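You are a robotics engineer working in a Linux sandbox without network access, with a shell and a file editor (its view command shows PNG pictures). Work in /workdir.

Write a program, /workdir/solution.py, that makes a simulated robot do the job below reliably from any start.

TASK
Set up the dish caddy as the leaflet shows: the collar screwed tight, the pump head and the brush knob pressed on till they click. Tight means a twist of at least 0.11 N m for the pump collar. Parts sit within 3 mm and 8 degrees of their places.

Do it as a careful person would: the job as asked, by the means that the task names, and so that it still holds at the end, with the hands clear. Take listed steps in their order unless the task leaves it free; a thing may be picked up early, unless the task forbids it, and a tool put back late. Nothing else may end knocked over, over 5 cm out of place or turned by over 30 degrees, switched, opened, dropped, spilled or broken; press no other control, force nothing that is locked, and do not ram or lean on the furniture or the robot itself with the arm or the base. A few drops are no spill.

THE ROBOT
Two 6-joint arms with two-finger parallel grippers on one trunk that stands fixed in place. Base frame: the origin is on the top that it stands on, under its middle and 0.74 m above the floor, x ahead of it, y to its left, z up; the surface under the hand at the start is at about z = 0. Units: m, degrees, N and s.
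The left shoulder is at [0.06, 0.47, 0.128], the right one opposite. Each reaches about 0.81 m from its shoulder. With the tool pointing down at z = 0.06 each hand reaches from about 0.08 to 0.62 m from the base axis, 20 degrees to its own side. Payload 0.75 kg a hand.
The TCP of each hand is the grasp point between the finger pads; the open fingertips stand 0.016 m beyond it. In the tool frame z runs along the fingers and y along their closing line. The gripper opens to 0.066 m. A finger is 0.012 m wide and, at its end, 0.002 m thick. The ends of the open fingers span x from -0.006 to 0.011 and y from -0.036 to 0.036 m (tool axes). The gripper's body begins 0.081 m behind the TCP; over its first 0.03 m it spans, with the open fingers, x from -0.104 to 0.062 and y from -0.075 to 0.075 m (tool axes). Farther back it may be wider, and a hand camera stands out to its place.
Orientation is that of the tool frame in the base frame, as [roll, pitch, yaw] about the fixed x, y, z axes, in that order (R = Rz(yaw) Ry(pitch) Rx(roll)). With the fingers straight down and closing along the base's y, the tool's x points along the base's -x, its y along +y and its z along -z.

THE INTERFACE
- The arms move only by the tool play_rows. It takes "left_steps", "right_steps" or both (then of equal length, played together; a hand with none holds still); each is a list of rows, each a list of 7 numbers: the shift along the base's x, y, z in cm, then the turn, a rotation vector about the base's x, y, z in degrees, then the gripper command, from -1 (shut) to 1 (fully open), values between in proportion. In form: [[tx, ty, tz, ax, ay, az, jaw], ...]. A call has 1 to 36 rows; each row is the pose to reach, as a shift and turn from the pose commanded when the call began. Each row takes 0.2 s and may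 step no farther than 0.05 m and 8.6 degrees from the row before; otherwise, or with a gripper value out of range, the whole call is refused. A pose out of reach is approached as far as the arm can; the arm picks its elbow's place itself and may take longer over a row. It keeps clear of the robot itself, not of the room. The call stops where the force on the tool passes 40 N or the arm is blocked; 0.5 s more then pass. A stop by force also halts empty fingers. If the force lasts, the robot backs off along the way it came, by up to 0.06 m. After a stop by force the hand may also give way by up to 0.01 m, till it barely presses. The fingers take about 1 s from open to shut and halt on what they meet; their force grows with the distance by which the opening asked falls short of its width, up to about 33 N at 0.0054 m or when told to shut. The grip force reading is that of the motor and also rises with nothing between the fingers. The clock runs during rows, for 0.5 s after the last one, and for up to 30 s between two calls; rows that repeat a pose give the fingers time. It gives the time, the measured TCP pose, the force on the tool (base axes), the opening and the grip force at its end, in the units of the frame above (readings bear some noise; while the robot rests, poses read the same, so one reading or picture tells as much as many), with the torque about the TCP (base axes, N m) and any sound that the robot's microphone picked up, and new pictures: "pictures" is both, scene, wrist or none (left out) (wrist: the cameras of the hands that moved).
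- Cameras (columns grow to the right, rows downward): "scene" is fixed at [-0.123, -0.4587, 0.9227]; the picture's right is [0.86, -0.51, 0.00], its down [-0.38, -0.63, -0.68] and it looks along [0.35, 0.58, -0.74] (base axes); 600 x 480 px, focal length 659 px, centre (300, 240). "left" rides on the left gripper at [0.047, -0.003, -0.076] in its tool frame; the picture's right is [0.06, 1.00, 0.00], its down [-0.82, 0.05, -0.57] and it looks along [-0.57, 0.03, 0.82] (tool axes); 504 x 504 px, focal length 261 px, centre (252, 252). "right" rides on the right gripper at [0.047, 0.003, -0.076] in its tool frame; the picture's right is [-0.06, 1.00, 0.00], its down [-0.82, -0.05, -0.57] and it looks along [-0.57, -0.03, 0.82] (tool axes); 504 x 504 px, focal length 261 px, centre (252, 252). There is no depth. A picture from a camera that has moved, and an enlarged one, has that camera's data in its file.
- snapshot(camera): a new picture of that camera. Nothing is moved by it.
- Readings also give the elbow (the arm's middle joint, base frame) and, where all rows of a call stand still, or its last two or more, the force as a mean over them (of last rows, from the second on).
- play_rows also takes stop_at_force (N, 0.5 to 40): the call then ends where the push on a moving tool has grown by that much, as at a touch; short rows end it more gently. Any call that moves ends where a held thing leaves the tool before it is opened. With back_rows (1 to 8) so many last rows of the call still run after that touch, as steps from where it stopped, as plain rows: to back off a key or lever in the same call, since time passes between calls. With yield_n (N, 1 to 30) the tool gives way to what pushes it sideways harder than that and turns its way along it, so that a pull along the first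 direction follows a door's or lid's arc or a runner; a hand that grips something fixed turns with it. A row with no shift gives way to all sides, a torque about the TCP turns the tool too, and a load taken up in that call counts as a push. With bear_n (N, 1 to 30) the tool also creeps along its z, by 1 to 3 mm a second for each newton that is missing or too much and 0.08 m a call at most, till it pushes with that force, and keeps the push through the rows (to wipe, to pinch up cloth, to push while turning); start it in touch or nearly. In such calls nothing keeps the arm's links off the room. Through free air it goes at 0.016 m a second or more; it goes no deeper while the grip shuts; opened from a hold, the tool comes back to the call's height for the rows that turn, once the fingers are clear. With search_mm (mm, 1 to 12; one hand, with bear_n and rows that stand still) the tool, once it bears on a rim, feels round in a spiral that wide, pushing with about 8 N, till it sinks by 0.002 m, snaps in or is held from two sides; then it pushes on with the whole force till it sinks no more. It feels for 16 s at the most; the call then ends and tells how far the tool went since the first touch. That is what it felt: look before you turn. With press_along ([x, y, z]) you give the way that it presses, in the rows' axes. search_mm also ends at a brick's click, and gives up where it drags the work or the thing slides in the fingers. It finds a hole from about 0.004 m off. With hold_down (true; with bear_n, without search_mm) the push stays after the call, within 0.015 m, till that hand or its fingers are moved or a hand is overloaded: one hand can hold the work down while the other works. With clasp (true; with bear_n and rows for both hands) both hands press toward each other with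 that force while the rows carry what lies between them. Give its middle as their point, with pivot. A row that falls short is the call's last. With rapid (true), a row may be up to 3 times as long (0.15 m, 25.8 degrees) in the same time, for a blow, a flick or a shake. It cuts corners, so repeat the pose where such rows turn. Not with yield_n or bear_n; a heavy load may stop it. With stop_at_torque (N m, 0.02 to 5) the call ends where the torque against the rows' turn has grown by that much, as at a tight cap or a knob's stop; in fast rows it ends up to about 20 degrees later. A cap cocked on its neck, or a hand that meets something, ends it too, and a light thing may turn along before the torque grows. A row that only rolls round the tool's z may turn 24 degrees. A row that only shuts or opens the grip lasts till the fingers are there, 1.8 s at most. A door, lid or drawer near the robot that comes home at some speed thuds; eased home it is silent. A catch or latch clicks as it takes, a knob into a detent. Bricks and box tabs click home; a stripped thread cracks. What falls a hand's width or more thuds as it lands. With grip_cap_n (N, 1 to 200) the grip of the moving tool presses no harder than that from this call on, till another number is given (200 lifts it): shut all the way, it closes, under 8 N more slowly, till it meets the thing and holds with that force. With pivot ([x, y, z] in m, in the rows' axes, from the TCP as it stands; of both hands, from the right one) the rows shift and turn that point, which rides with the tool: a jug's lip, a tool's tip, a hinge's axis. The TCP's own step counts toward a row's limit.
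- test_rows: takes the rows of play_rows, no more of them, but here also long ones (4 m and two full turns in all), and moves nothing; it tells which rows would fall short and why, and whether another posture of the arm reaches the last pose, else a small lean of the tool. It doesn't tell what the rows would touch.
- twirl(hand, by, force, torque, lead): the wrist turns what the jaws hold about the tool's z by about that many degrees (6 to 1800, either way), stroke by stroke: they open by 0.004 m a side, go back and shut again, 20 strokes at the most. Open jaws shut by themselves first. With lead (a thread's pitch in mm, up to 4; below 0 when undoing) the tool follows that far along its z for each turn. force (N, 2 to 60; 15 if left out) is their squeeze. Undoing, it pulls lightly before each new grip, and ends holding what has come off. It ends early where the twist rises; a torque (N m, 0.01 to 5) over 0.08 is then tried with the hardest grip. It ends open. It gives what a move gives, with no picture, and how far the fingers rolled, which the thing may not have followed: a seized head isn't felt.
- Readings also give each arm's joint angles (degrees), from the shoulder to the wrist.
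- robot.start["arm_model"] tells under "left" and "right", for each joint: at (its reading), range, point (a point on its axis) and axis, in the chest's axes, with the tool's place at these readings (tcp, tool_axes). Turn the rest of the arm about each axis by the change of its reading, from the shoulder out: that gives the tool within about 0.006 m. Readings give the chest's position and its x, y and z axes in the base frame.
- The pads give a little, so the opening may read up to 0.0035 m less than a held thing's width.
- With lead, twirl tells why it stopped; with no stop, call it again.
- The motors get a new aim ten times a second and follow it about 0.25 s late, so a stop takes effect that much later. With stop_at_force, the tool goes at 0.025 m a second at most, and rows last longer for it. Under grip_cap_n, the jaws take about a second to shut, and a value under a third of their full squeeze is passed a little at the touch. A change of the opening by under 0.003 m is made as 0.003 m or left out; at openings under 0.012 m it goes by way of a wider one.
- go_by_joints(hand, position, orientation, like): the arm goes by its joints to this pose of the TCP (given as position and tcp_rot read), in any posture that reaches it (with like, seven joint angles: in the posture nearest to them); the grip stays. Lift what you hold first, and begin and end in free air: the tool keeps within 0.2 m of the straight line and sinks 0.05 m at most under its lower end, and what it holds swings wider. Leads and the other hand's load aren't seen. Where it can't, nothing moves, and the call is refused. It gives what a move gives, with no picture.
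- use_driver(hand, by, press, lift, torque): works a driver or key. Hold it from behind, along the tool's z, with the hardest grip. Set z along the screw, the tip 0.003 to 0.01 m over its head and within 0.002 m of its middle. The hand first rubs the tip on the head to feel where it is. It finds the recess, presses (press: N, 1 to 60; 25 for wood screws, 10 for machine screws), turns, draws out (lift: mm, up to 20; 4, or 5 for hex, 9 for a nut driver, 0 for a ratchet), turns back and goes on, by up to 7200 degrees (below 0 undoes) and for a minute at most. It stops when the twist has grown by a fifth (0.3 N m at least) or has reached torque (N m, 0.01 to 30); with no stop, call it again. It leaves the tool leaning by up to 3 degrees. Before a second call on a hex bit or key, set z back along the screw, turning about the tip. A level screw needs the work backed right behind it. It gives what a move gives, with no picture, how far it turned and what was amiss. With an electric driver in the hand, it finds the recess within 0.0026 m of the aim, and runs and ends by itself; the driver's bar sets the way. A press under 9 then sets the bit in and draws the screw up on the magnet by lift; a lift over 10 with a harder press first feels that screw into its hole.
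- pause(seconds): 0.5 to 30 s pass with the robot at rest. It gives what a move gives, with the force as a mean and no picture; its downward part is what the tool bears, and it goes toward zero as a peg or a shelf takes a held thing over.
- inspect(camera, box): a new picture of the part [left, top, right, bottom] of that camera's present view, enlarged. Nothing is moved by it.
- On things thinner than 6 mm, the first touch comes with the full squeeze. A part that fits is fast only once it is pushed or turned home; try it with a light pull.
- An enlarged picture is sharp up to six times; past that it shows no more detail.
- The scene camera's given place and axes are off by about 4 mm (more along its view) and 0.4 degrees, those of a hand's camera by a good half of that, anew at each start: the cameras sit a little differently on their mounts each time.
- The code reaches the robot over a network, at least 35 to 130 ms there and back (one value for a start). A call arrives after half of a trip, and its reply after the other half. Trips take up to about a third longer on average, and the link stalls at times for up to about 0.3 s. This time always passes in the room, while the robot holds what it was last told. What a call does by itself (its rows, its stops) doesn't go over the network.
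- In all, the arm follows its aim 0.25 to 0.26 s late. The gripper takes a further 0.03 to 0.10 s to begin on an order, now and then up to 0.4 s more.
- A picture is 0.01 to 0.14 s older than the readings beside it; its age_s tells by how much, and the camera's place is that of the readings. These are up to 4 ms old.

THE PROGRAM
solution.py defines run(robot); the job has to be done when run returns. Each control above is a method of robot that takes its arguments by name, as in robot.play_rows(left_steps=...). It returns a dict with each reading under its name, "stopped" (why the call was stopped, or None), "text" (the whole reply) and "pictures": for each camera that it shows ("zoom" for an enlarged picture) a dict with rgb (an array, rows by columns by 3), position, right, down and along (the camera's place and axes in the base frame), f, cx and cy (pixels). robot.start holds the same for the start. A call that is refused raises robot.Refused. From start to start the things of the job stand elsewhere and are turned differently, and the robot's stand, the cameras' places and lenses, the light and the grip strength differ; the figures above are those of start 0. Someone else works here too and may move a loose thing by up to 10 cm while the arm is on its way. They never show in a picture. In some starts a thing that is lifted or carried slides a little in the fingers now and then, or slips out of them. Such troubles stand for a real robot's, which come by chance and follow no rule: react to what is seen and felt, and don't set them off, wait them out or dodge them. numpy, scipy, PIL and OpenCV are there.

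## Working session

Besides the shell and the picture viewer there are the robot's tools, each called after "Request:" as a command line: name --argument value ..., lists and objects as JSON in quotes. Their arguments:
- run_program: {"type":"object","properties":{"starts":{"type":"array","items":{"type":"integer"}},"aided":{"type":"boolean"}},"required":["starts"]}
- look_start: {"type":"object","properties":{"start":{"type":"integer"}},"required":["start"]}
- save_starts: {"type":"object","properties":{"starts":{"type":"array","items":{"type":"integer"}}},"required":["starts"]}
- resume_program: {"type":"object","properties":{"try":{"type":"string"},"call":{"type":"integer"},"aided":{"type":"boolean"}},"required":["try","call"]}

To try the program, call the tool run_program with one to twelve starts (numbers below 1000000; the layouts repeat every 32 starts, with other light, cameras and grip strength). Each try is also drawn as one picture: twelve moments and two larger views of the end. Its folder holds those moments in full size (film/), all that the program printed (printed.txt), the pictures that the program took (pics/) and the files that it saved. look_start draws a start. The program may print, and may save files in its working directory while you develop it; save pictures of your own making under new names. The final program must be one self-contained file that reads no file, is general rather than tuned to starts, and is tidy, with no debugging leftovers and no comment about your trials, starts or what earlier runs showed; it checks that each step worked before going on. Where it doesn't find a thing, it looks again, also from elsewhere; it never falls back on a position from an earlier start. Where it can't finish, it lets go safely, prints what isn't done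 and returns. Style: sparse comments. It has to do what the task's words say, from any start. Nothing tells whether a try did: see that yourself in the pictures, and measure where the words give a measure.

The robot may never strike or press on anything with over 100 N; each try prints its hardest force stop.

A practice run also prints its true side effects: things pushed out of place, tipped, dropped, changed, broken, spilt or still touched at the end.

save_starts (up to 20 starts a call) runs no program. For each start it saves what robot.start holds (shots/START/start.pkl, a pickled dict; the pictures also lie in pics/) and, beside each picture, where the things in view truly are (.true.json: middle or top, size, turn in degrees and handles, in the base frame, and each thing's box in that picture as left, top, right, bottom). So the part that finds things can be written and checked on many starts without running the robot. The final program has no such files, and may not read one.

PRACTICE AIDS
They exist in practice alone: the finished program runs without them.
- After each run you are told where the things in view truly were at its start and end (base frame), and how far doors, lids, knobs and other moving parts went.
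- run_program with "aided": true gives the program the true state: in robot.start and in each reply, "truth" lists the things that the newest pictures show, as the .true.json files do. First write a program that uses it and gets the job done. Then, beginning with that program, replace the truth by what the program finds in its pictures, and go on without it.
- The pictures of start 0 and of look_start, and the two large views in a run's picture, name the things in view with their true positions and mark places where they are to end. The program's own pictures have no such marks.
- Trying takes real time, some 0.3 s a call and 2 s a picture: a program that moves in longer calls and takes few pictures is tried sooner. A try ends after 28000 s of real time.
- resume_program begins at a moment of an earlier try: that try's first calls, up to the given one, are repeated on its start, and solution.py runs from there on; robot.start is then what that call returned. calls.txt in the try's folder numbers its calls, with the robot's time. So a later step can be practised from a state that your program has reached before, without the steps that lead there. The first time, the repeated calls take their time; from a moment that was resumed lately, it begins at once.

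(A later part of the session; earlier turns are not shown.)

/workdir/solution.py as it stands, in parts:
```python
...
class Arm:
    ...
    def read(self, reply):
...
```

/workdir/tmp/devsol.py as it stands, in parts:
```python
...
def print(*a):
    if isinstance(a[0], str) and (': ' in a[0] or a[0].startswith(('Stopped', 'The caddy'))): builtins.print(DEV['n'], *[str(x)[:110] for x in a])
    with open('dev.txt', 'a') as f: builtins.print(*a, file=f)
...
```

View /workdir/tmp/m.png

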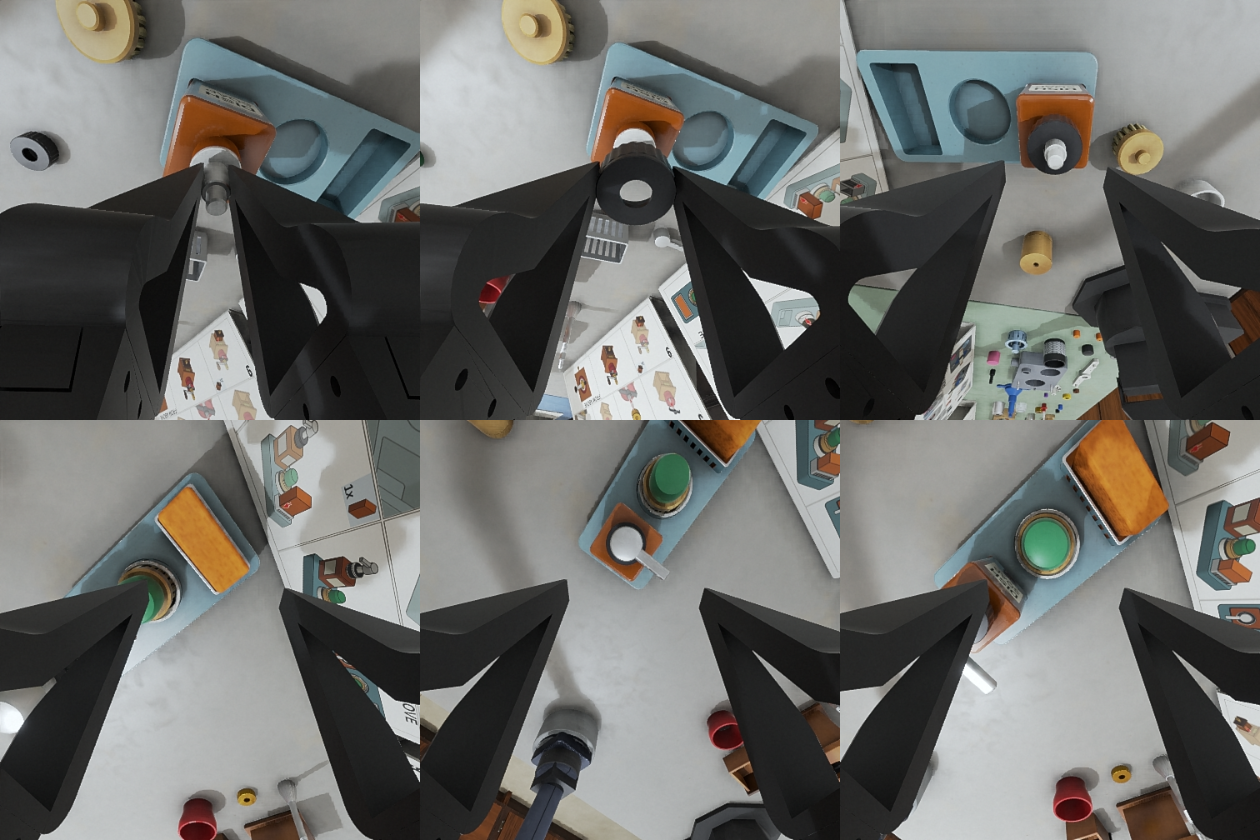

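Request:
run_program --starts '[428,429,430,431,432,433,434,435,436,437]'

```text
start 428: the program ran to its end; ended at 838 s after 441 calls; force stops 0; side effects: none; picture: runs/058_start428/film.png
truly, at the start (base frame, m): stoneware caddy middle [0.339, 0.142, 0.017], turned 8.0 degrees; amber soap bottle middle [0.374, 0.302, 0.052], turned 114.0 degrees; soap pump middle [0.235, 0.376, 0.068], turned -100.0 degrees; drip cup middle [0.38, 0.411, 0.013], turned 60.0 degrees; pot brush middle [0.139, 0.194, 0.023], turned -112.0 degrees; sponge basket middle [0.316, 0.021, 0.023], turned 177.0 degrees; dry orange sponge middle [0.365, -0.078, 0.036], turned 108.0 degrees; pump collar middle [0.289, 0.25, 0.008], turned 105.0 degrees; pump head middle [0.139, 0.327, 0.009], turned -95.0 degrees; brush knob middle [0.172, -0.052, 0.014], turned 145.0 degrees; burr ring middle [0.355, -0.415, 0.012], turned -90.0 degrees; shaft bridge middle [0.275, -0.42, 0.008], turned -90.0 degrees; mill case middle [0.315, -0.29, 0.037], turned -90.0 degrees; wooden pump holder middle [0.235, 0.376, 0.023], turned -100.0 degrees; mill crank middle [0.205, -0.427, 0.019], turned -90.0 degrees; coffee mill leaflet middle [0.564, -0.29, 0.133], turned -90.0 degrees
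truly, at the end (base frame, m): stoneware caddy middle [0.34, 0.141, 0.017], turned 8.0 degrees; amber soap bottle middle [0.277, 0.132, 0.058], turned 98.0 degrees; soap pump middle [0.278, 0.133, 0.079], turned -130.0 degrees; drip cup middle [0.344, 0.141, 0.033], turned 22.0 degrees; pot brush middle [0.344, 0.141, 0.046], turned -3.0 degrees; sponge basket middle [0.408, 0.151, 0.029], turned -172.0 degrees; dry orange sponge middle [0.408, 0.15, 0.045], turned -172.0 degrees; pump collar middle [0.277, 0.132, 0.106], turned 100.0 degrees; pump head middle [0.28, 0.12, 0.138], turned 9.0 degrees; brush knob middle [0.344, 0.141, 0.073], turned 102.0 degrees; burr ring middle [0.355, -0.415, 0.012], turned -90.0 degrees; wooden pump holder middle [0.236, 0.376, 0.023], turned -100.0 degrees; shaft bridge middle [0.275, -0.42, 0.008], turned -90.0 degrees; mill crank middle [0.205, -0.427, 0.019], turned -90.0 degrees; mill case middle [0.315, -0.29, 0.037], turned -90.0 degrees; coarse strainer middle [0.25, 0.67, 0.019], turned -90.0 degrees
The caddy is set up.

start 429: the program ran to its end; ended at 732 s after 398 calls; force stops 0; side effects: none; picture: runs/058_start429/film.png
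truly, at the start (base frame, m): stoneware caddy middle [0.301, 0.098, 0.017], turned 83.0 degrees; amber soap bottle middle [0.027, 0.302, 0.052], turned -110.0 degrees; soap pump middle [0.226, 0.325, 0.068], turned -71.0 degrees; drip cup middle [0.32, 0.28, 0.013], turned -19.0 degrees; pot brush middle [0.058, 0.119, 0.023], turned -112.0 degrees; sponge basket middle [0.1, -0.047, 0.023], turned -8.0 degrees; dry orange sponge middle [0.4, 0.208, 0.036], turned 164.0 degrees; pump collar middle [0.178, 0.181, 0.008], turned -126.0 degrees; pump head middle [0.219, 0.26, 0.009], turned -79.0 degrees; brush knob middle [0.282, -0.049, 0.014], turned -165.0 degrees; burr ring middle [0.355, -0.415, 0.012], turned -90.0 degrees; shaft bridge middle [0.275, -0.42, 0.008], turned -90.0 degrees; mill case middle [0.315, -0.29, 0.037], turned -90.0 degrees; mill crank middle [0.205, -0.427, 0.019], turned -90.0 degrees; coffee mill leaflet middle [0.564, -0.29, 0.133], turned -90.0 degrees; wooden pump holder middle [0.226, 0.325, 0.023], turned -71.0 degrees
truly, at the end (base frame, m): stoneware caddy middle [0.301, 0.097, 0.017], turned 83.0 degrees; amber soap bottle middle [0.294, 0.033, 0.058], turned -7.0 degrees; soap pump middle [0.294, 0.033, 0.079], turned -86.0 degrees; drip cup middle [0.302, 0.102, 0.033], turned 65.0 degrees; pot brush middle [0.302, 0.102, 0.046], turned -60.0 degrees; sponge basket middle [0.31, 0.165, 0.029], turned 83.0 degrees; dry orange sponge middle [0.311, 0.164, 0.045], turned 83.0 degrees; pump collar middle [0.294, 0.033, 0.106], turned -125.0 degrees; pump head middle [0.307, 0.032, 0.138], turned 84.0 degrees; brush knob middle [0.302, 0.102, 0.073], turned -93.0 degrees; burr ring middle [0.355, -0.415, 0.012], turned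 -90.0 degrees; shaft bridge middle [0.275, -0.42, 0.008], turned -90.0 degrees; mill crank middle [0.205, -0.427, 0.019], turned -90.0 degrees; mill case middle [0.315, -0.29, 0.037], turned -90.0 degrees; wooden pump holder middle [0.226, 0.325, 0.023], turned -71.0 degrees; coarse strainer middle [0.25, 0.67, 0.019], turned -90.0 degrees
The caddy is set up.

start 430: the program ran to its end; ended at 727 s after 393 calls; force stops 0; side effects: none; picture: runs/058_start430/film.png
truly, at the start (base frame, m): stoneware caddy middle [0.23, 0.156, 0.017], turned -3.0 degrees; amber soap bottle middle [0.307, 0.055, 0.052], turned 9.0 degrees; soap pump middle [0.399, 0.315, 0.068], turned -83.0 degrees; drip cup middle [0.045, 0.174, 0.013], turned 77.0 degrees; pot brush middle [0.108, -0.096, 0.023], turned 178.0 degrees; sponge basket middle [0.126, 0.035, 0.023], turned 34.0 degrees; dry orange sponge middle [0.268, -0.064, 0.036], turned 64.0 degrees; pump collar middle [0.309, 0.432, 0.008], turned -96.0 degrees; pump head middle [0.158, 0.329, 0.009], turned -41.0 degrees; brush knob middle [0.33, 0.351, 0.014], turned 53.0 degrees; burr ring middle [0.355, -0.415, 0.012], turned -90.0 degrees; mill case middle [0.315, -0.29, 0.037], turned -90.0 degrees; coffee mill leaflet middle [0.564, -0.29, 0.133], turned -90.0 degrees; wooden pump holder middle [0.399, 0.315, 0.023], turned -83.0 degrees; grounds drawer middle [0.195, -0.292, 0.018], turned 0.0 degrees; burr shaft middle [0.365, -0.18, 0.052], turned -90.0 degrees
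truly, at the end (base frame, m): stoneware caddy middle [0.23, 0.155, 0.017], turned -3.0 degrees; amber soap bottle middle [0.167, 0.158, 0.058], turned -3.0 degrees; soap pump middle [0.167, 0.158, 0.079], turned -109.0 degrees; drip cup middle [0.235, 0.154, 0.033], turned -140.0 degrees; pot brush middle [0.236, 0.155, 0.046], turned 127.0 degrees; sponge basket middle [0.298, 0.152, 0.029], turned -3.0 degrees; dry orange sponge middle [0.299, 0.153, 0.045], turned -3.0 degrees; pump collar middle [0.167, 0.158, 0.106], turned -176.0 degrees; pump head middle [0.166, 0.145, 0.138], turned -3.0 degrees; brush knob middle [0.236, 0.155, 0.073], turned -70.0 degrees; burr ring middle [0.355, -0.415, 0.012], turned -90.0 degrees; shaft bridge middle [0.275, -0.42, 0.008], turned -90.0 degrees; mill case middle [0.315, -0.29, 0.037], turned -90.0 degrees; wooden pump holder middle [0.399, 0.314, 0.023], turned -83.0 degrees; coarse strainer middle [0.25, 0.67, 0.019], turned -90.0 degrees; grounds drawer middle [0.195, -0.292, 0.018], turned 0.0 degrees
The caddy is set up.

start 431: the program ran to its end; ended at 747 s after 410 calls; force stops 0; side effects: none; picture: runs/058_start431/film.png
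truly, at the start (base frame, m): stoneware caddy middle [0.294, 0.225, 0.017], turned -88.0 degrees; amber soap bottle middle [0.341, 0.378, 0.052], turned -142.0 degrees; soap pump middle [0.262, 0.401, 0.068], turned -93.0 degrees; drip cup middle [0.04, 0.112, 0.013], turned 101.0 degrees; pot brush middle [0.27, 0.002, 0.023], turned 141.0 degrees; sponge basket middle [0.411, 0.14, 0.023], turned -85.0 degrees; dry orange sponge middle [0.177, 0.149, 0.036], turned 75.0 degrees; pump collar middle [0.15, 0.373, 0.008], turned -6.0 degrees; pump head middle [0.25, 0.078, 0.009], turned 27.0 degrees; brush knob middle [0.396, -0.021, 0.014], turned -43.0 degrees; burr ring middle [0.355, -0.365, 0.012], turned -90.0 degrees; wooden pump holder middle [0.262, 0.401, 0.023], turned -93.0 degrees; mill case middle [0.315, -0.24, 0.037], turned -90.0 degrees; coffee mill leaflet middle [0.564, -0.24, 0.133], turned -90.0 degrees; grounds drawer middle [0.195, -0.242, 0.018], turned 0.0 degrees; burr shaft middle [0.365, -0.13, 0.052], turned -90.0 degrees
truly, at the end (base frame, m): stoneware caddy middle [0.294, 0.225, 0.017], turned -88.0 degrees; amber soap bottle middle [0.293, 0.288, 0.058], turned -178.0 degrees; soap pump middle [0.292, 0.288, 0.079], turned -113.0 degrees; drip cup middle [0.294, 0.22, 0.033], turned 32.0 degrees; pot brush middle [0.294, 0.219, 0.046], turned 50.0 degrees; sponge basket middle [0.296, 0.156, 0.029], turned 92.0 degrees; dry orange sponge middle [0.295, 0.156, 0.045], turned 92.0 degrees; pump collar middle [0.293, 0.288, 0.106], turned 18.0 degrees; pump head middle [0.28, 0.288, 0.139], turned -88.0 degrees; brush knob middle [0.294, 0.219, 0.073], turned -173.0 degrees; wooden pump holder middle [0.262, 0.401, 0.023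], turned -93.0 degrees; burr ring middle [0.355, -0.365, 0.012], turned -90.0 degrees; shaft bridge middle [0.275, -0.37, 0.008], turned -90.0 degrees; mill crank middle [0.205, -0.377, 0.019], turned -90.0 degrees; mill case middle [0.315, -0.24, 0.037], turned -90.0 degrees; coarse strainer middle [0.25, 0.72, 0.019], turned -90.0 degrees
The caddy is set up.

start 432: the program ran to its end; ended at 717 s after 388 calls; force stops 0; side effects: none; picture: runs/058_start432/film.png
truly, at the start (base frame, m): stoneware caddy middle [0.299, 0.169, 0.017], turned -85.0 degrees; amber soap bottle middle [0.406, 0.184, 0.052], turned -30.0 degrees; soap pump middle [0.258, 0.371, 0.068], turned -126.0 degrees; drip cup middle [0.111, 0.139, 0.013], turned -120.0 degrees; pot brush middle [0.095, 0.277, 0.023], turned 113.0 degrees; sponge basket middle [0.278, 0.03, 0.023], turned -88.0 degrees; dry orange sponge middle [0.337, -0.041, 0.036], turned -89.0 degrees; pump collar middle [0.403, 0.388, 0.008], turned -11.0 degrees; pump head middle [0.406, 0.317, 0.009], turned 119.0 degrees; brush knob middle [0.136, -0.026, 0.014], turned -66.0 degrees; burr ring middle [0.355, -0.415, 0.012], turned -90.0 degrees; shaft bridge middle [0.275, -0.42, 0.008], turned -90.0 degrees; mill case middle [0.315, -0.29, 0.037], turned -90.0 degrees; mill crank middle [0.205, -0.427, 0.019], turned -90.0 degrees; coffee mill leaflet middle [0.564, -0.29, 0.133], turned -90.0 degrees; wooden pump holder middle [0.258, 0.371, 0.023], turned -126.0 degrees
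truly, at the end (base frame, m): stoneware caddy middle [0.299, 0.169, 0.017], turned -85.0 degrees; amber soap bottle middle [0.294, 0.232, 0.058], turned 5.0 degrees; soap pump middle [0.295, 0.232, 0.079], turned -141.0 degrees; drip cup middle [0.3, 0.164, 0.033], turned -89.0 degrees; pot brush middle [0.3, 0.164, 0.046], turned 161.0 degrees; sponge basket middle [0.305, 0.101, 0.029], turned -85.0 degrees; dry orange sponge middle [0.306, 0.101, 0.045], turned -85.0 degrees; pump collar middle [0.294, 0.232, 0.106], turned -87.0 degrees; pump head middle [0.283, 0.231, 0.139], turned -85.0 degrees; brush knob middle [0.3, 0.164, 0.073], turned -164.0 degrees; burr ring middle [0.355, -0.415, 0.012], turned -90.0 degrees; shaft bridge middle [0.275, -0.42, 0.008], turned -90.0 degrees; wooden pump holder middle [0.256, 0.371, 0.023], turned -126.0 degrees; mill crank middle [0.205, -0.427, 0.019], turned -90.0 degrees; mill case middle [0.315, -0.29, 0.037], turned -90.0 degrees; coarse strainer middle [0.25, 0.67, 0.019], turned -90.0 degrees
The caddy is set up.

start 433: the program ran to its end; ended at 846 s after 431 calls; force stops 0; side effects: none; picture: runs/058_start433/film.png
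truly, at the start (base frame, m): stoneware caddy middle [0.364, 0.206, 0.017], turned -89.0 degrees; amber soap bottle middle [0.456, 0.217, 0.052], turned -93.0 degrees; soap pump middle [0.437, 0.387, 0.068], turned -81.0 degrees; drip cup middle [0.202, -0.012, 0.013], turned -18.0 degrees; pot brush middle [0.236, 0.267, 0.023], turned -87.0 degrees; sponge basket middle [0.416, -0.035, 0.023], turned -61.0 degrees; dry orange sponge middle [0.369, -0.111, 0.036], turned -107.0 degrees; pump collar middle [0.38, 0.035, 0.008], turned 170.0 degrees; pump head middle [0.234, 0.174, 0.009], turned -129.0 degrees; brush knob middle [0.158, 0.161, 0.014], turned -117.0 degrees; burr ring middle [0.405, -0.415, 0.012], turned -90.0 degrees; shaft bridge middle [0.325, -0.42, 0.008], turned -90.0 degrees; mill case middle [0.365, -0.29, 0.037], turned -90.0 degrees; coffee mill leaflet middle [0.614, -0.29, 0.133], turned -90.0 degrees; burr shaft middle [0.415, -0.18, 0.052], turned -90.0 degrees; wooden pump holder middle [0.437, 0.387, 0.023], turned -81.0 degrees
truly, at the end (base frame, m): stoneware caddy middle [0.364, 0.205, 0.017], turned -90.0 degrees; amber soap bottle middle [0.364, 0.268, 0.058], turned 0.0 degrees; soap pump middle [0.364, 0.269, 0.079], turned -100.0 degrees; drip cup middle [0.364, 0.201, 0.033], turned -147.0 degrees; pot brush middle [0.364, 0.201, 0.046], turned -3.0 degrees; sponge basket middle [0.364, 0.137, 0.029], turned 91.0 degrees; dry orange sponge middle [0.363, 0.136, 0.045], turned 91.0 degrees; pump collar middle [0.364, 0.268, 0.106], turned 177.0 degrees; pump head middle [0.351, 0.269, 0.138], turned -89.0 degrees; brush knob middle [0.364, 0.201, 0.073], turned -96.0 degrees; mill crank middle [0.255, -0.427, 0.019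], turned -90.0 degrees; shaft bridge middle [0.325, -0.42, 0.008], turned -90.0 degrees; burr ring middle [0.405, -0.415, 0.012], turned -90.0 degrees; wooden pump holder middle [0.437, 0.387, 0.023], turned -81.0 degrees; mill case middle [0.365, -0.29, 0.037], turned -90.0 degrees; coarse strainer middle [0.3, 0.67, 0.019], turned -90.0 degrees
The caddy is set up.

start 434: the program ran to its end; ended at 725 s after 392 calls; force stops 0; side effects: none; picture: runs/058_start434/film.png
truly, at the start (base frame, m): stoneware caddy middle [0.404, 0.138, 0.017], turned -111.0 degrees; amber soap bottle middle [0.346, 0.434, 0.052], turned -36.0 degrees; soap pump middle [0.335, 0.331, 0.068], turned -115.0 degrees; drip cup middle [0.256, 0.451, 0.013], turned 108.0 degrees; pot brush middle [0.299, -0.016, 0.023], turned 117.0 degrees; sponge basket middle [0.148, 0.028, 0.023], turned 176.0 degrees; dry orange sponge middle [0.427, -0.015, 0.036], turned 73.0 degrees; pump collar middle [0.106, 0.223, 0.008], turned -112.0 degrees; pump head middle [0.234, 0.17, 0.009], turned -65.0 degrees; brush knob middle [0.274, 0.101, 0.014], turned -30.0 degrees; wooden pump holder middle [0.335, 0.331, 0.023], turned -115.0 degrees; bean hopper middle [0.265, -0.115, 0.017], turned -90.0 degrees; knurled grind nut middle [0.35, -0.12, 0.005], turned -90.0 degrees; burr shaft middle [0.415, -0.13, 0.052], turned -90.0 degrees; dish caddy leaflet middle [0.609, 0.221, 0.133], turned -91.0 degrees; mill case middle [0.365, -0.24, 0.037], turned -90.0 degrees
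truly, at the end (base frame, m): stoneware caddy middle [0.405, 0.137, 0.017], turned -112.0 degrees; amber soap bottle middle [0.429, 0.196, 0.058], turned -112.0 degrees; soap pump middle [0.429, 0.196, 0.079], turned -129.0 degrees; drip cup middle [0.404, 0.133, 0.033], turned 31.0 degrees; pot brush middle [0.404, 0.135, 0.046], turned -12.0 degrees; sponge basket middle [0.38, 0.073, 0.029], turned -112.0 degrees; dry orange sponge middle [0.38, 0.074, 0.045], turned 68.0 degrees; pump collar middle [0.429, 0.196, 0.106], turned -82.0 degrees; pump head middle [0.417, 0.201, 0.138], turned -111.0 degrees; brush knob middle [0.404, 0.135, 0.073], turned 104.0 degrees; wooden pump holder middle [0.334, 0.331, 0.023], turned -114.0 degrees; mill crank middle [0.255, -0.377, 0.019], turned -90.0 degrees; shaft bridge middle [0.325, -0.37, 0.008], turned -90.0 degrees; burr ring middle [0.405, -0.365, 0.012], turned -90.0 degrees; mill case middle [0.365, -0.24, 0.037], turned -90.0 degrees; grounds drawer middle [0.245, -0.242, 0.018], turned 0.0 degrees
The caddy is set up.

start 435: the program ran to its end; ended at 664 s after 362 calls; force stops 0; side effects: none; picture: runs/058_start435/film.png
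truly, at the start (base frame, m): stoneware caddy middle [0.363, 0.219, 0.017], turned -80.0 degrees; amber soap bottle middle [0.236, 0.298, 0.052], turned 135.0 degrees; soap pump middle [0.2, 0.379, 0.068], turned -128.0 degrees; drip cup middle [0.14, 0.053, 0.013], turned 36.0 degrees; pot brush middle [0.254, 0.05, 0.023], turned 51.0 degrees; sponge basket middle [0.357, 0.054, 0.023], turned -66.0 degrees; dry orange sponge middle [0.472, 0.152, 0.036], turned 160.0 degrees; pump collar middle [0.394, 0.433, 0.008], turned 122.0 degrees; pump head middle [0.271, 0.411, 0.009], turned 161.0 degrees; brush knob middle [0.432, 0.051, 0.014], turned -2.0 degrees; burr ring middle [0.405, -0.365, 0.012], turned -90.0 degrees; shaft bridge middle [0.325, -0.37, 0.008], turned -90.0 degrees; mill case middle [0.365, -0.24, 0.037], turned -90.0 degrees; wooden pump holder middle [0.2, 0.379, 0.023], turned -128.0 degrees; coffee mill leaflet middle [0.614, -0.24, 0.133], turned -90.0 degrees; burr shaft middle [0.415, -0.13, 0.052], turned -90.0 degrees
truly, at the end (base frame, m): stoneware caddy middle [0.364, 0.219, 0.017], turned -80.0 degrees; amber soap bottle middle [0.354, 0.281, 0.058], turned 100.0 degrees; soap pump middle [0.353, 0.282, 0.079], turned -130.0 degrees; drip cup middle [0.365, 0.214, 0.033], turned 37.0 degrees; pot brush middle [0.365, 0.215, 0.046], turned 41.0 degrees; sponge basket middle [0.375, 0.151, 0.029], turned -80.0 degrees; dry orange sponge middle [0.375, 0.151, 0.045], turned 100.0 degrees; pump collar middle [0.354, 0.281, 0.106], turned 78.0 degrees; pump head middle [0.341, 0.279, 0.138], turned -79.0 degrees; brush knob middle [0.365, 0.215, 0.073], turned 145.0 degrees; mill crank middle [0.255, -0.377, 0.019], turned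 -90.0 degrees; shaft bridge middle [0.325, -0.37, 0.008], turned -90.0 degrees; burr ring middle [0.405, -0.365, 0.012], turned -90.0 degrees; wooden pump holder middle [0.2, 0.378, 0.023], turned -128.0 degrees; mill case middle [0.365, -0.24, 0.037], turned -90.0 degrees; grounds drawer middle [0.245, -0.242, 0.018], turned 0.0 degrees
The caddy is set up.

start 436: the program ran to its end; ended at 807 s after 433 calls; force stops 0; side effects: none; picture: runs/058_start436/film.png
truly, at the start (base frame, m): stoneware caddy middle [0.305, 0.16, 0.017], turned -90.0 degrees; amber soap bottle middle [0.206, 0.277, 0.052], turned -92.0 degrees; soap pump middle [0.354, 0.378, 0.068], turned -79.0 degrees; drip cup middle [0.324, 0.471, 0.013], turned 88.0 degrees; pot brush middle [0.353, -0.012, 0.023], turned 23.0 degrees; sponge basket middle [0.097, 0.021, 0.023], turned 10.0 degrees; dry orange sponge middle [0.229, -0.015, 0.036], turned -19.0 degrees; pump collar middle [0.172, 0.377, 0.008], turned -96.0 degrees; pump head middle [0.416, 0.13, 0.009], turned -137.0 degrees; brush knob middle [0.166, 0.189, 0.014], turned 42.0 degrees; burr shaft middle [0.365, -0.18, 0.052], turned -90.0 degrees; knurled grind nut middle [0.3, -0.17, 0.005], turned -90.0 degrees; bean hopper middle [0.215, -0.165, 0.017], turned -90.0 degrees; wooden pump holder middle [0.354, 0.378, 0.023], turned -79.0 degrees; dish caddy leaflet middle [0.564, 0.16, 0.133], turned -90.0 degrees; mill case middle [0.315, -0.29, 0.037], turned -90.0 degrees
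truly, at the end (base frame, m): stoneware caddy middle [0.306, 0.159, 0.017], turned -90.0 degrees; amber soap bottle middle [0.306, 0.223, 0.058], turned -90.0 degrees; soap pump middle [0.306, 0.223, 0.079], turned -112.0 degrees; drip cup middle [0.306, 0.155, 0.033], turned 31.0 degrees; pot brush middle [0.306, 0.154, 0.046], turned -136.0 degrees; sponge basket middle [0.305, 0.092, 0.029], turned 90.0 degrees; dry orange sponge middle [0.306, 0.091, 0.045], turned 90.0 degrees; pump collar middle [0.306, 0.223, 0.106], turned -170.0 degrees; pump head middle [0.294, 0.223, 0.138], turned -90.0 degrees; brush knob middle [0.306, 0.154, 0.073], turned 143.0 degrees; wooden pump holder middle [0.354, 0.378, 0.023], turned -79.0 degrees; burr ring middle [0.355, -0.415, 0.012], turned -90.0 degrees; shaft bridge middle [0.275, -0.42, 0.008], turned -90.0 degrees; mill case middle [0.315, -0.29, 0.037], turned -90.0 degrees; coarse strainer middle [0.25, 0.67, 0.019], turned -90.0 degrees; coffee mill leaflet middle [0.564, -0.29, 0.133], turned -90.0 degrees
basket: there is no way to grip it
The caddy is set up.

start 437: the program ran to its end; ended at 706 s after 384 calls; force stops 0; side effects: none; picture: runs/058_start437/film.png
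truly, at the start (base frame, m): stoneware caddy middle [0.347, 0.145, 0.017], turned 151.0 degrees; amber soap bottle middle [0.409, 0.332, 0.052], turned -14.0 degrees; soap pump middle [0.204, 0.324, 0.068], turned -82.0 degrees; drip cup middle [0.268, 0.003, 0.013], turned -2.0 degrees; pot brush middle [0.159, -0.081, 0.023], turned -18.0 degrees; sponge basket middle [0.142, 0.224, 0.023], turned -179.0 degrees; dry orange sponge middle [0.38, 0.001, 0.036], turned 88.0 degrees; pump collar middle [0.288, 0.276, 0.008], turned 106.0 degrees; pump head middle [0.327, 0.347, 0.009], turned -89.0 degrees; brush knob middle [0.193, 0.134, 0.014], turned 145.0 degrees; burr ring middle [0.355, -0.415, 0.012], turned -90.0 degrees; shaft bridge middle [0.275, -0.42, 0.008], turned -90.0 degrees; mill case middle [0.315, -0.29, 0.037], turned -90.0 degrees; wooden pump holder middle [0.204, 0.324, 0.023], turned -82.0 degrees; mill crank middle [0.205, -0.427, 0.019], turned -90.0 degrees; coffee mill leaflet middle [0.564, -0.29, 0.133], turned -90.0 degrees
truly, at the end (base frame, m): stoneware caddy middle [0.348, 0.144, 0.017], turned 151.0 degrees; amber soap bottle middle [0.404, 0.113, 0.058], turned -30.0 degrees; soap pump middle [0.404, 0.113, 0.079], turned -74.0 degrees; drip cup middle [0.345, 0.146, 0.033], turned 177.0 degrees; pot brush middle [0.345, 0.146, 0.046], turned 72.0 degrees; sponge basket middle [0.288, 0.178, 0.029], turned 151.0 degrees; dry orange sponge middle [0.288, 0.177, 0.045], turned -29.0 degrees; pump collar middle [0.404, 0.113, 0.106], turned 94.0 degrees; pump head middle [0.41, 0.124, 0.139], turned 151.0 degrees; brush knob middle [0.345, 0.146, 0.073], turned -158.0 degrees; burr ring middle [0.355, -0.415, 0.012],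 turned -90.0 degrees; shaft bridge middle [0.275, -0.42, 0.008], turned -90.0 degrees; mill crank middle [0.205, -0.427, 0.019], turned -90.0 degrees; mill case middle [0.315, -0.29, 0.037], turned -90.0 degrees; wooden pump holder middle [0.205, 0.324, 0.023], turned -83.0 degrees; coarse strainer middle [0.25, 0.67, 0.019], turned -90.0 degrees
The caddy is set up.
```

```bash
cd /workdir && cat > tmp/ends58.py <<'EOF'
import numpy as np
E={428:((340,141,8),(277,132,98),(344,141),(344,141),(408,151,-172),(408,150,-172),(280,120,9)),
429:((301,97,83),(294,33,-7),(302,102),(302,102),(310,165,83),(311,164,83),(307,32,84)),
430:((230,155,-3),(167,158,-3),(235,154),(236,155),(298,152,-3),(299,153,-3),(166,145,-3)),
431:((294,225,-88),(293,288,-178),(294,220),(294,219),(296,156,92),(295,156,92),(280,288,-88)),
432:((299,169,-85),(294,232,5),(300,164),(300,164),(305,101,-85),(306,101,-85),(283,231,-85)),
433:((364,205,-90),(364,268,0),(364,201),(364,201),(364,137,91),(363,136,91),(351,269,-89)),
434:((405,137,-112),(429,196,-112),(404,133),(404,135),(380,73,-112),(380,74,68),(417,201,-111)),
435:((364,219,-80),(354,281,100),(365,214),(365,215),(375,151,-80),(375,151,100),(341,279,-79)),
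436:((306,159,-90),(306,223,-90),(306,155),(306,154),(305,92,90),(306,91,90),(294,223,-90)),
437:((348,144,151),(404,113,-30),(345,146),(345,146),(288,178,151),(288,177,-29),(410,124,151))}
w=lambda a,p:(a+p/2)%p-p/2
for s,(c,*ps) in E.items():
    a=np.radians(c[2]);R=np.array([[np.cos(a),np.sin(a)],[-np.sin(a),np.cos(a)]])
    at=[(-64,0),(4,0),(4,0),(68,0),(68,0),(-64,-12.3)]
    off=[np.hypot(*(R@(np.array(p[:2])-c[:2])-t)) for p,t in zip(ps,at)]
    print(s,np.round(off,1),[w(ps[i][2]-c[2],p) for i,p in((0,90),(3,180),(4,180),(5,360))])
EOF
python3 tmp/ends58.py; cmp solution.py tmp/final_v12.py && cmp solution.py runs/058_start437/solution.py && echo "same as tested"
grep -n "#" solution.py | cut -c1-150; echo; grep -n "open(\|pickle\|truth\|import \|print(\|sleep" solution.py | cut -c1-140
python3 - <<'EOF'
import ast,re
src=open('/workdir/solution.py').read();t=ast.parse(src)
names=[n.name for n in ast.walk(t) if isinstance(n,(ast.FunctionDef,ast.ClassDef))]+[x.id for n in t.body if isinstance(n,ast.Assign) for g in n.targets for x in ast.walk(g) if isinstance(x,ast.Name)]
print('unused:',[n for n in names if len(re.findall(r'\b'+n+r'\b',src))<2])
EOF
cat runs/05[678]_*/printed.txt | sort | uniq -c
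```

```text
428 [0.4 0.6 0.6 0.9 0.8 1.7] [0.0, 0.0, 0.0, 1.0]
429 [0.9 1.2 1.2 0.9 1.8 1.6] [0.0, 0.0, 0.0, 1.0]
430 [1.  1.3 2.  0.6 1.9 1.2] [0.0, 0.0, 0.0, 0.0]
431 [1.6 1.  2.  1.1 1.7 0.7] [0.0, 0.0, 0.0, 0.0]
432 [1.  1.2 1.2 0.3 1.1 2. ] [0.0, 0.0, 0.0, 0.0]
433 [1.  0.  0.  0.  1.4 0.7] [0.0, 1.0, 1.0, 1.0]
434 [0.3 0.6 1.8 1.1 0.5 0.6] [0.0, 0.0, 0.0, 1.0]
435 [1.5 1.1 0.3 1.3 1.3 0.9] [0.0, 0.0, 0.0, 1.0]
436 [0.  0.  1.  1.4 0.  0.3] [0.0, 0.0, 0.0, 0.0]
437 [0.  0.5 0.5 1.2 0.5 0.3] [-1.0, 0.0, 0.0, 0.0]
same as tested
21:# ---------------------------------------------------------------- geometry
259:# --------------------------------------------------------------------- arm
467:# ------------------------------------------------------------------ vision
679:# ------------------------------------------------------------------- parts
778:PARTS["pump"].poses.clear()  # it stands only in its holder
815:# --------------------------------------------------------------- detection
925:# ---------------------------------------------------------------- planning
930:# z, least x, greatest x and thickness
933:STRIP, CLUTTER = (-0.1, 0.6), 0.105  # beside this strip of y stand other jobs' things, up to that height
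1069:# ------------------------------------------------------------------- scene
1430:# --------------------------------------------------------------------- job
1470:PLAIN = "bottle", "collar", "cup", "basket", "sponge"  # these show plainly on their seats
1474:FIRM, TIGHT = 0.17, 0.27  # readings in N m, which include the wrist's own friction
2150:        for name in ("head", "knob"):  # these stay free to move, so later steps may have nudged them

7:import contextlib
8:import copy
9:import functools
10:import itertools
12:import cv2
13:import numpy as np
14:from scipy import ndimage
15:from scipy.spatial.transform import Rotation
2119:                print(f"letting go: {trouble}")
2134:                print(f"{step.name}: {trouble}")
2145:            print(f"looking round: {trouble}")
2159:        print("Stopped:", trouble)
2164:    print("Not done: " + ", ".join(missing) if missing else "The caddy is set up.")
unused: []
     32 The caddy is set up.
      1 basket: stopped in row 7 (left hand): the held thing left the tool; the commanded pose is now the measured one
      1 basket: there is no way to grip it
      1 brush: stopped in row 17 (left hand): the held thing left the tool; the commanded pose is now the measured one
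      1 brush: stopped in row 7 (left hand): the held thing left the tool; the commanded pose is now the measured one
```

View /workdir/runs/058_start436/film.png

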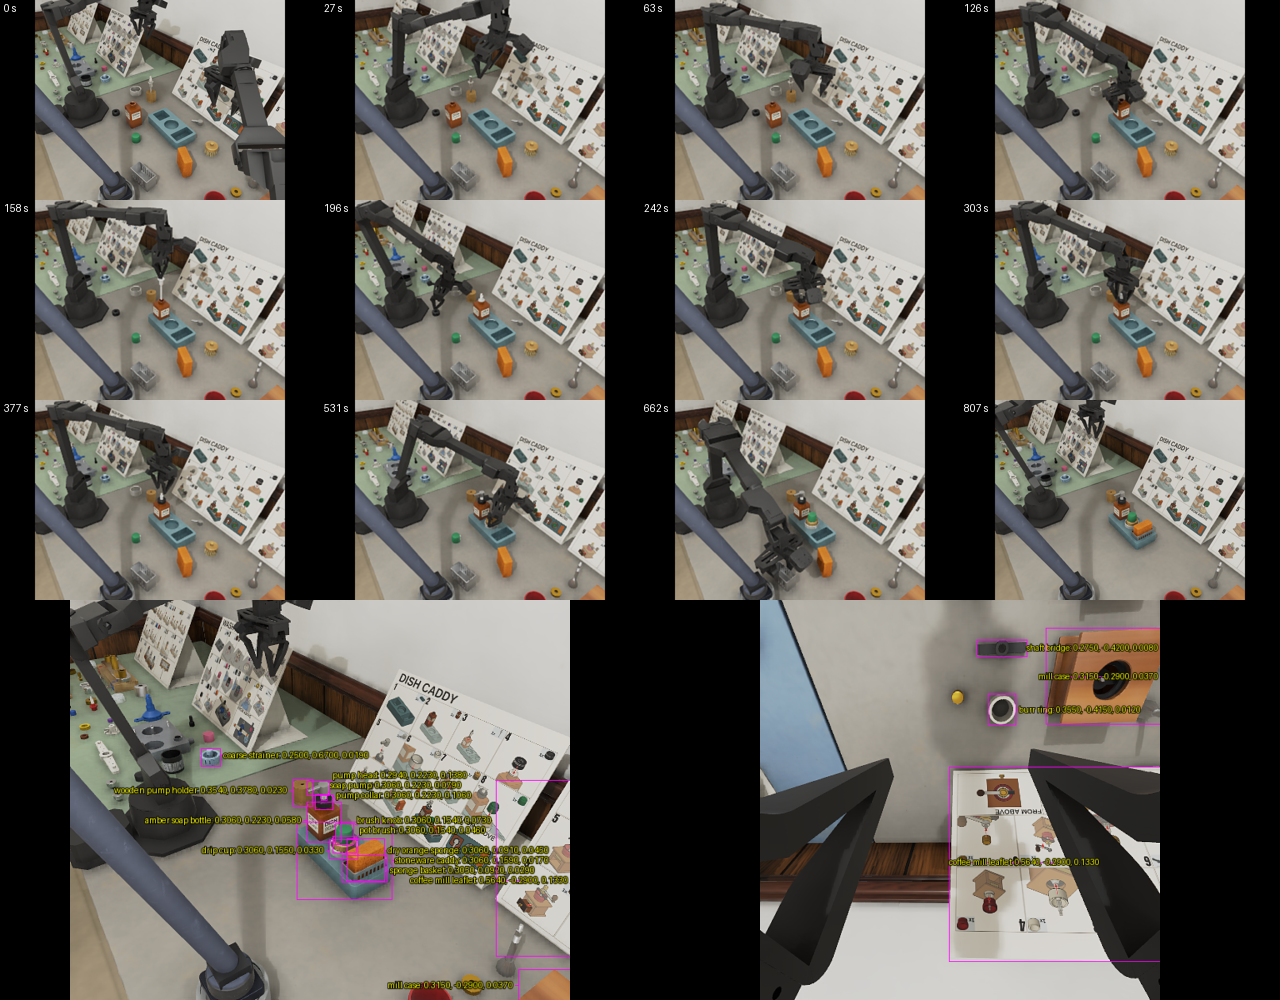

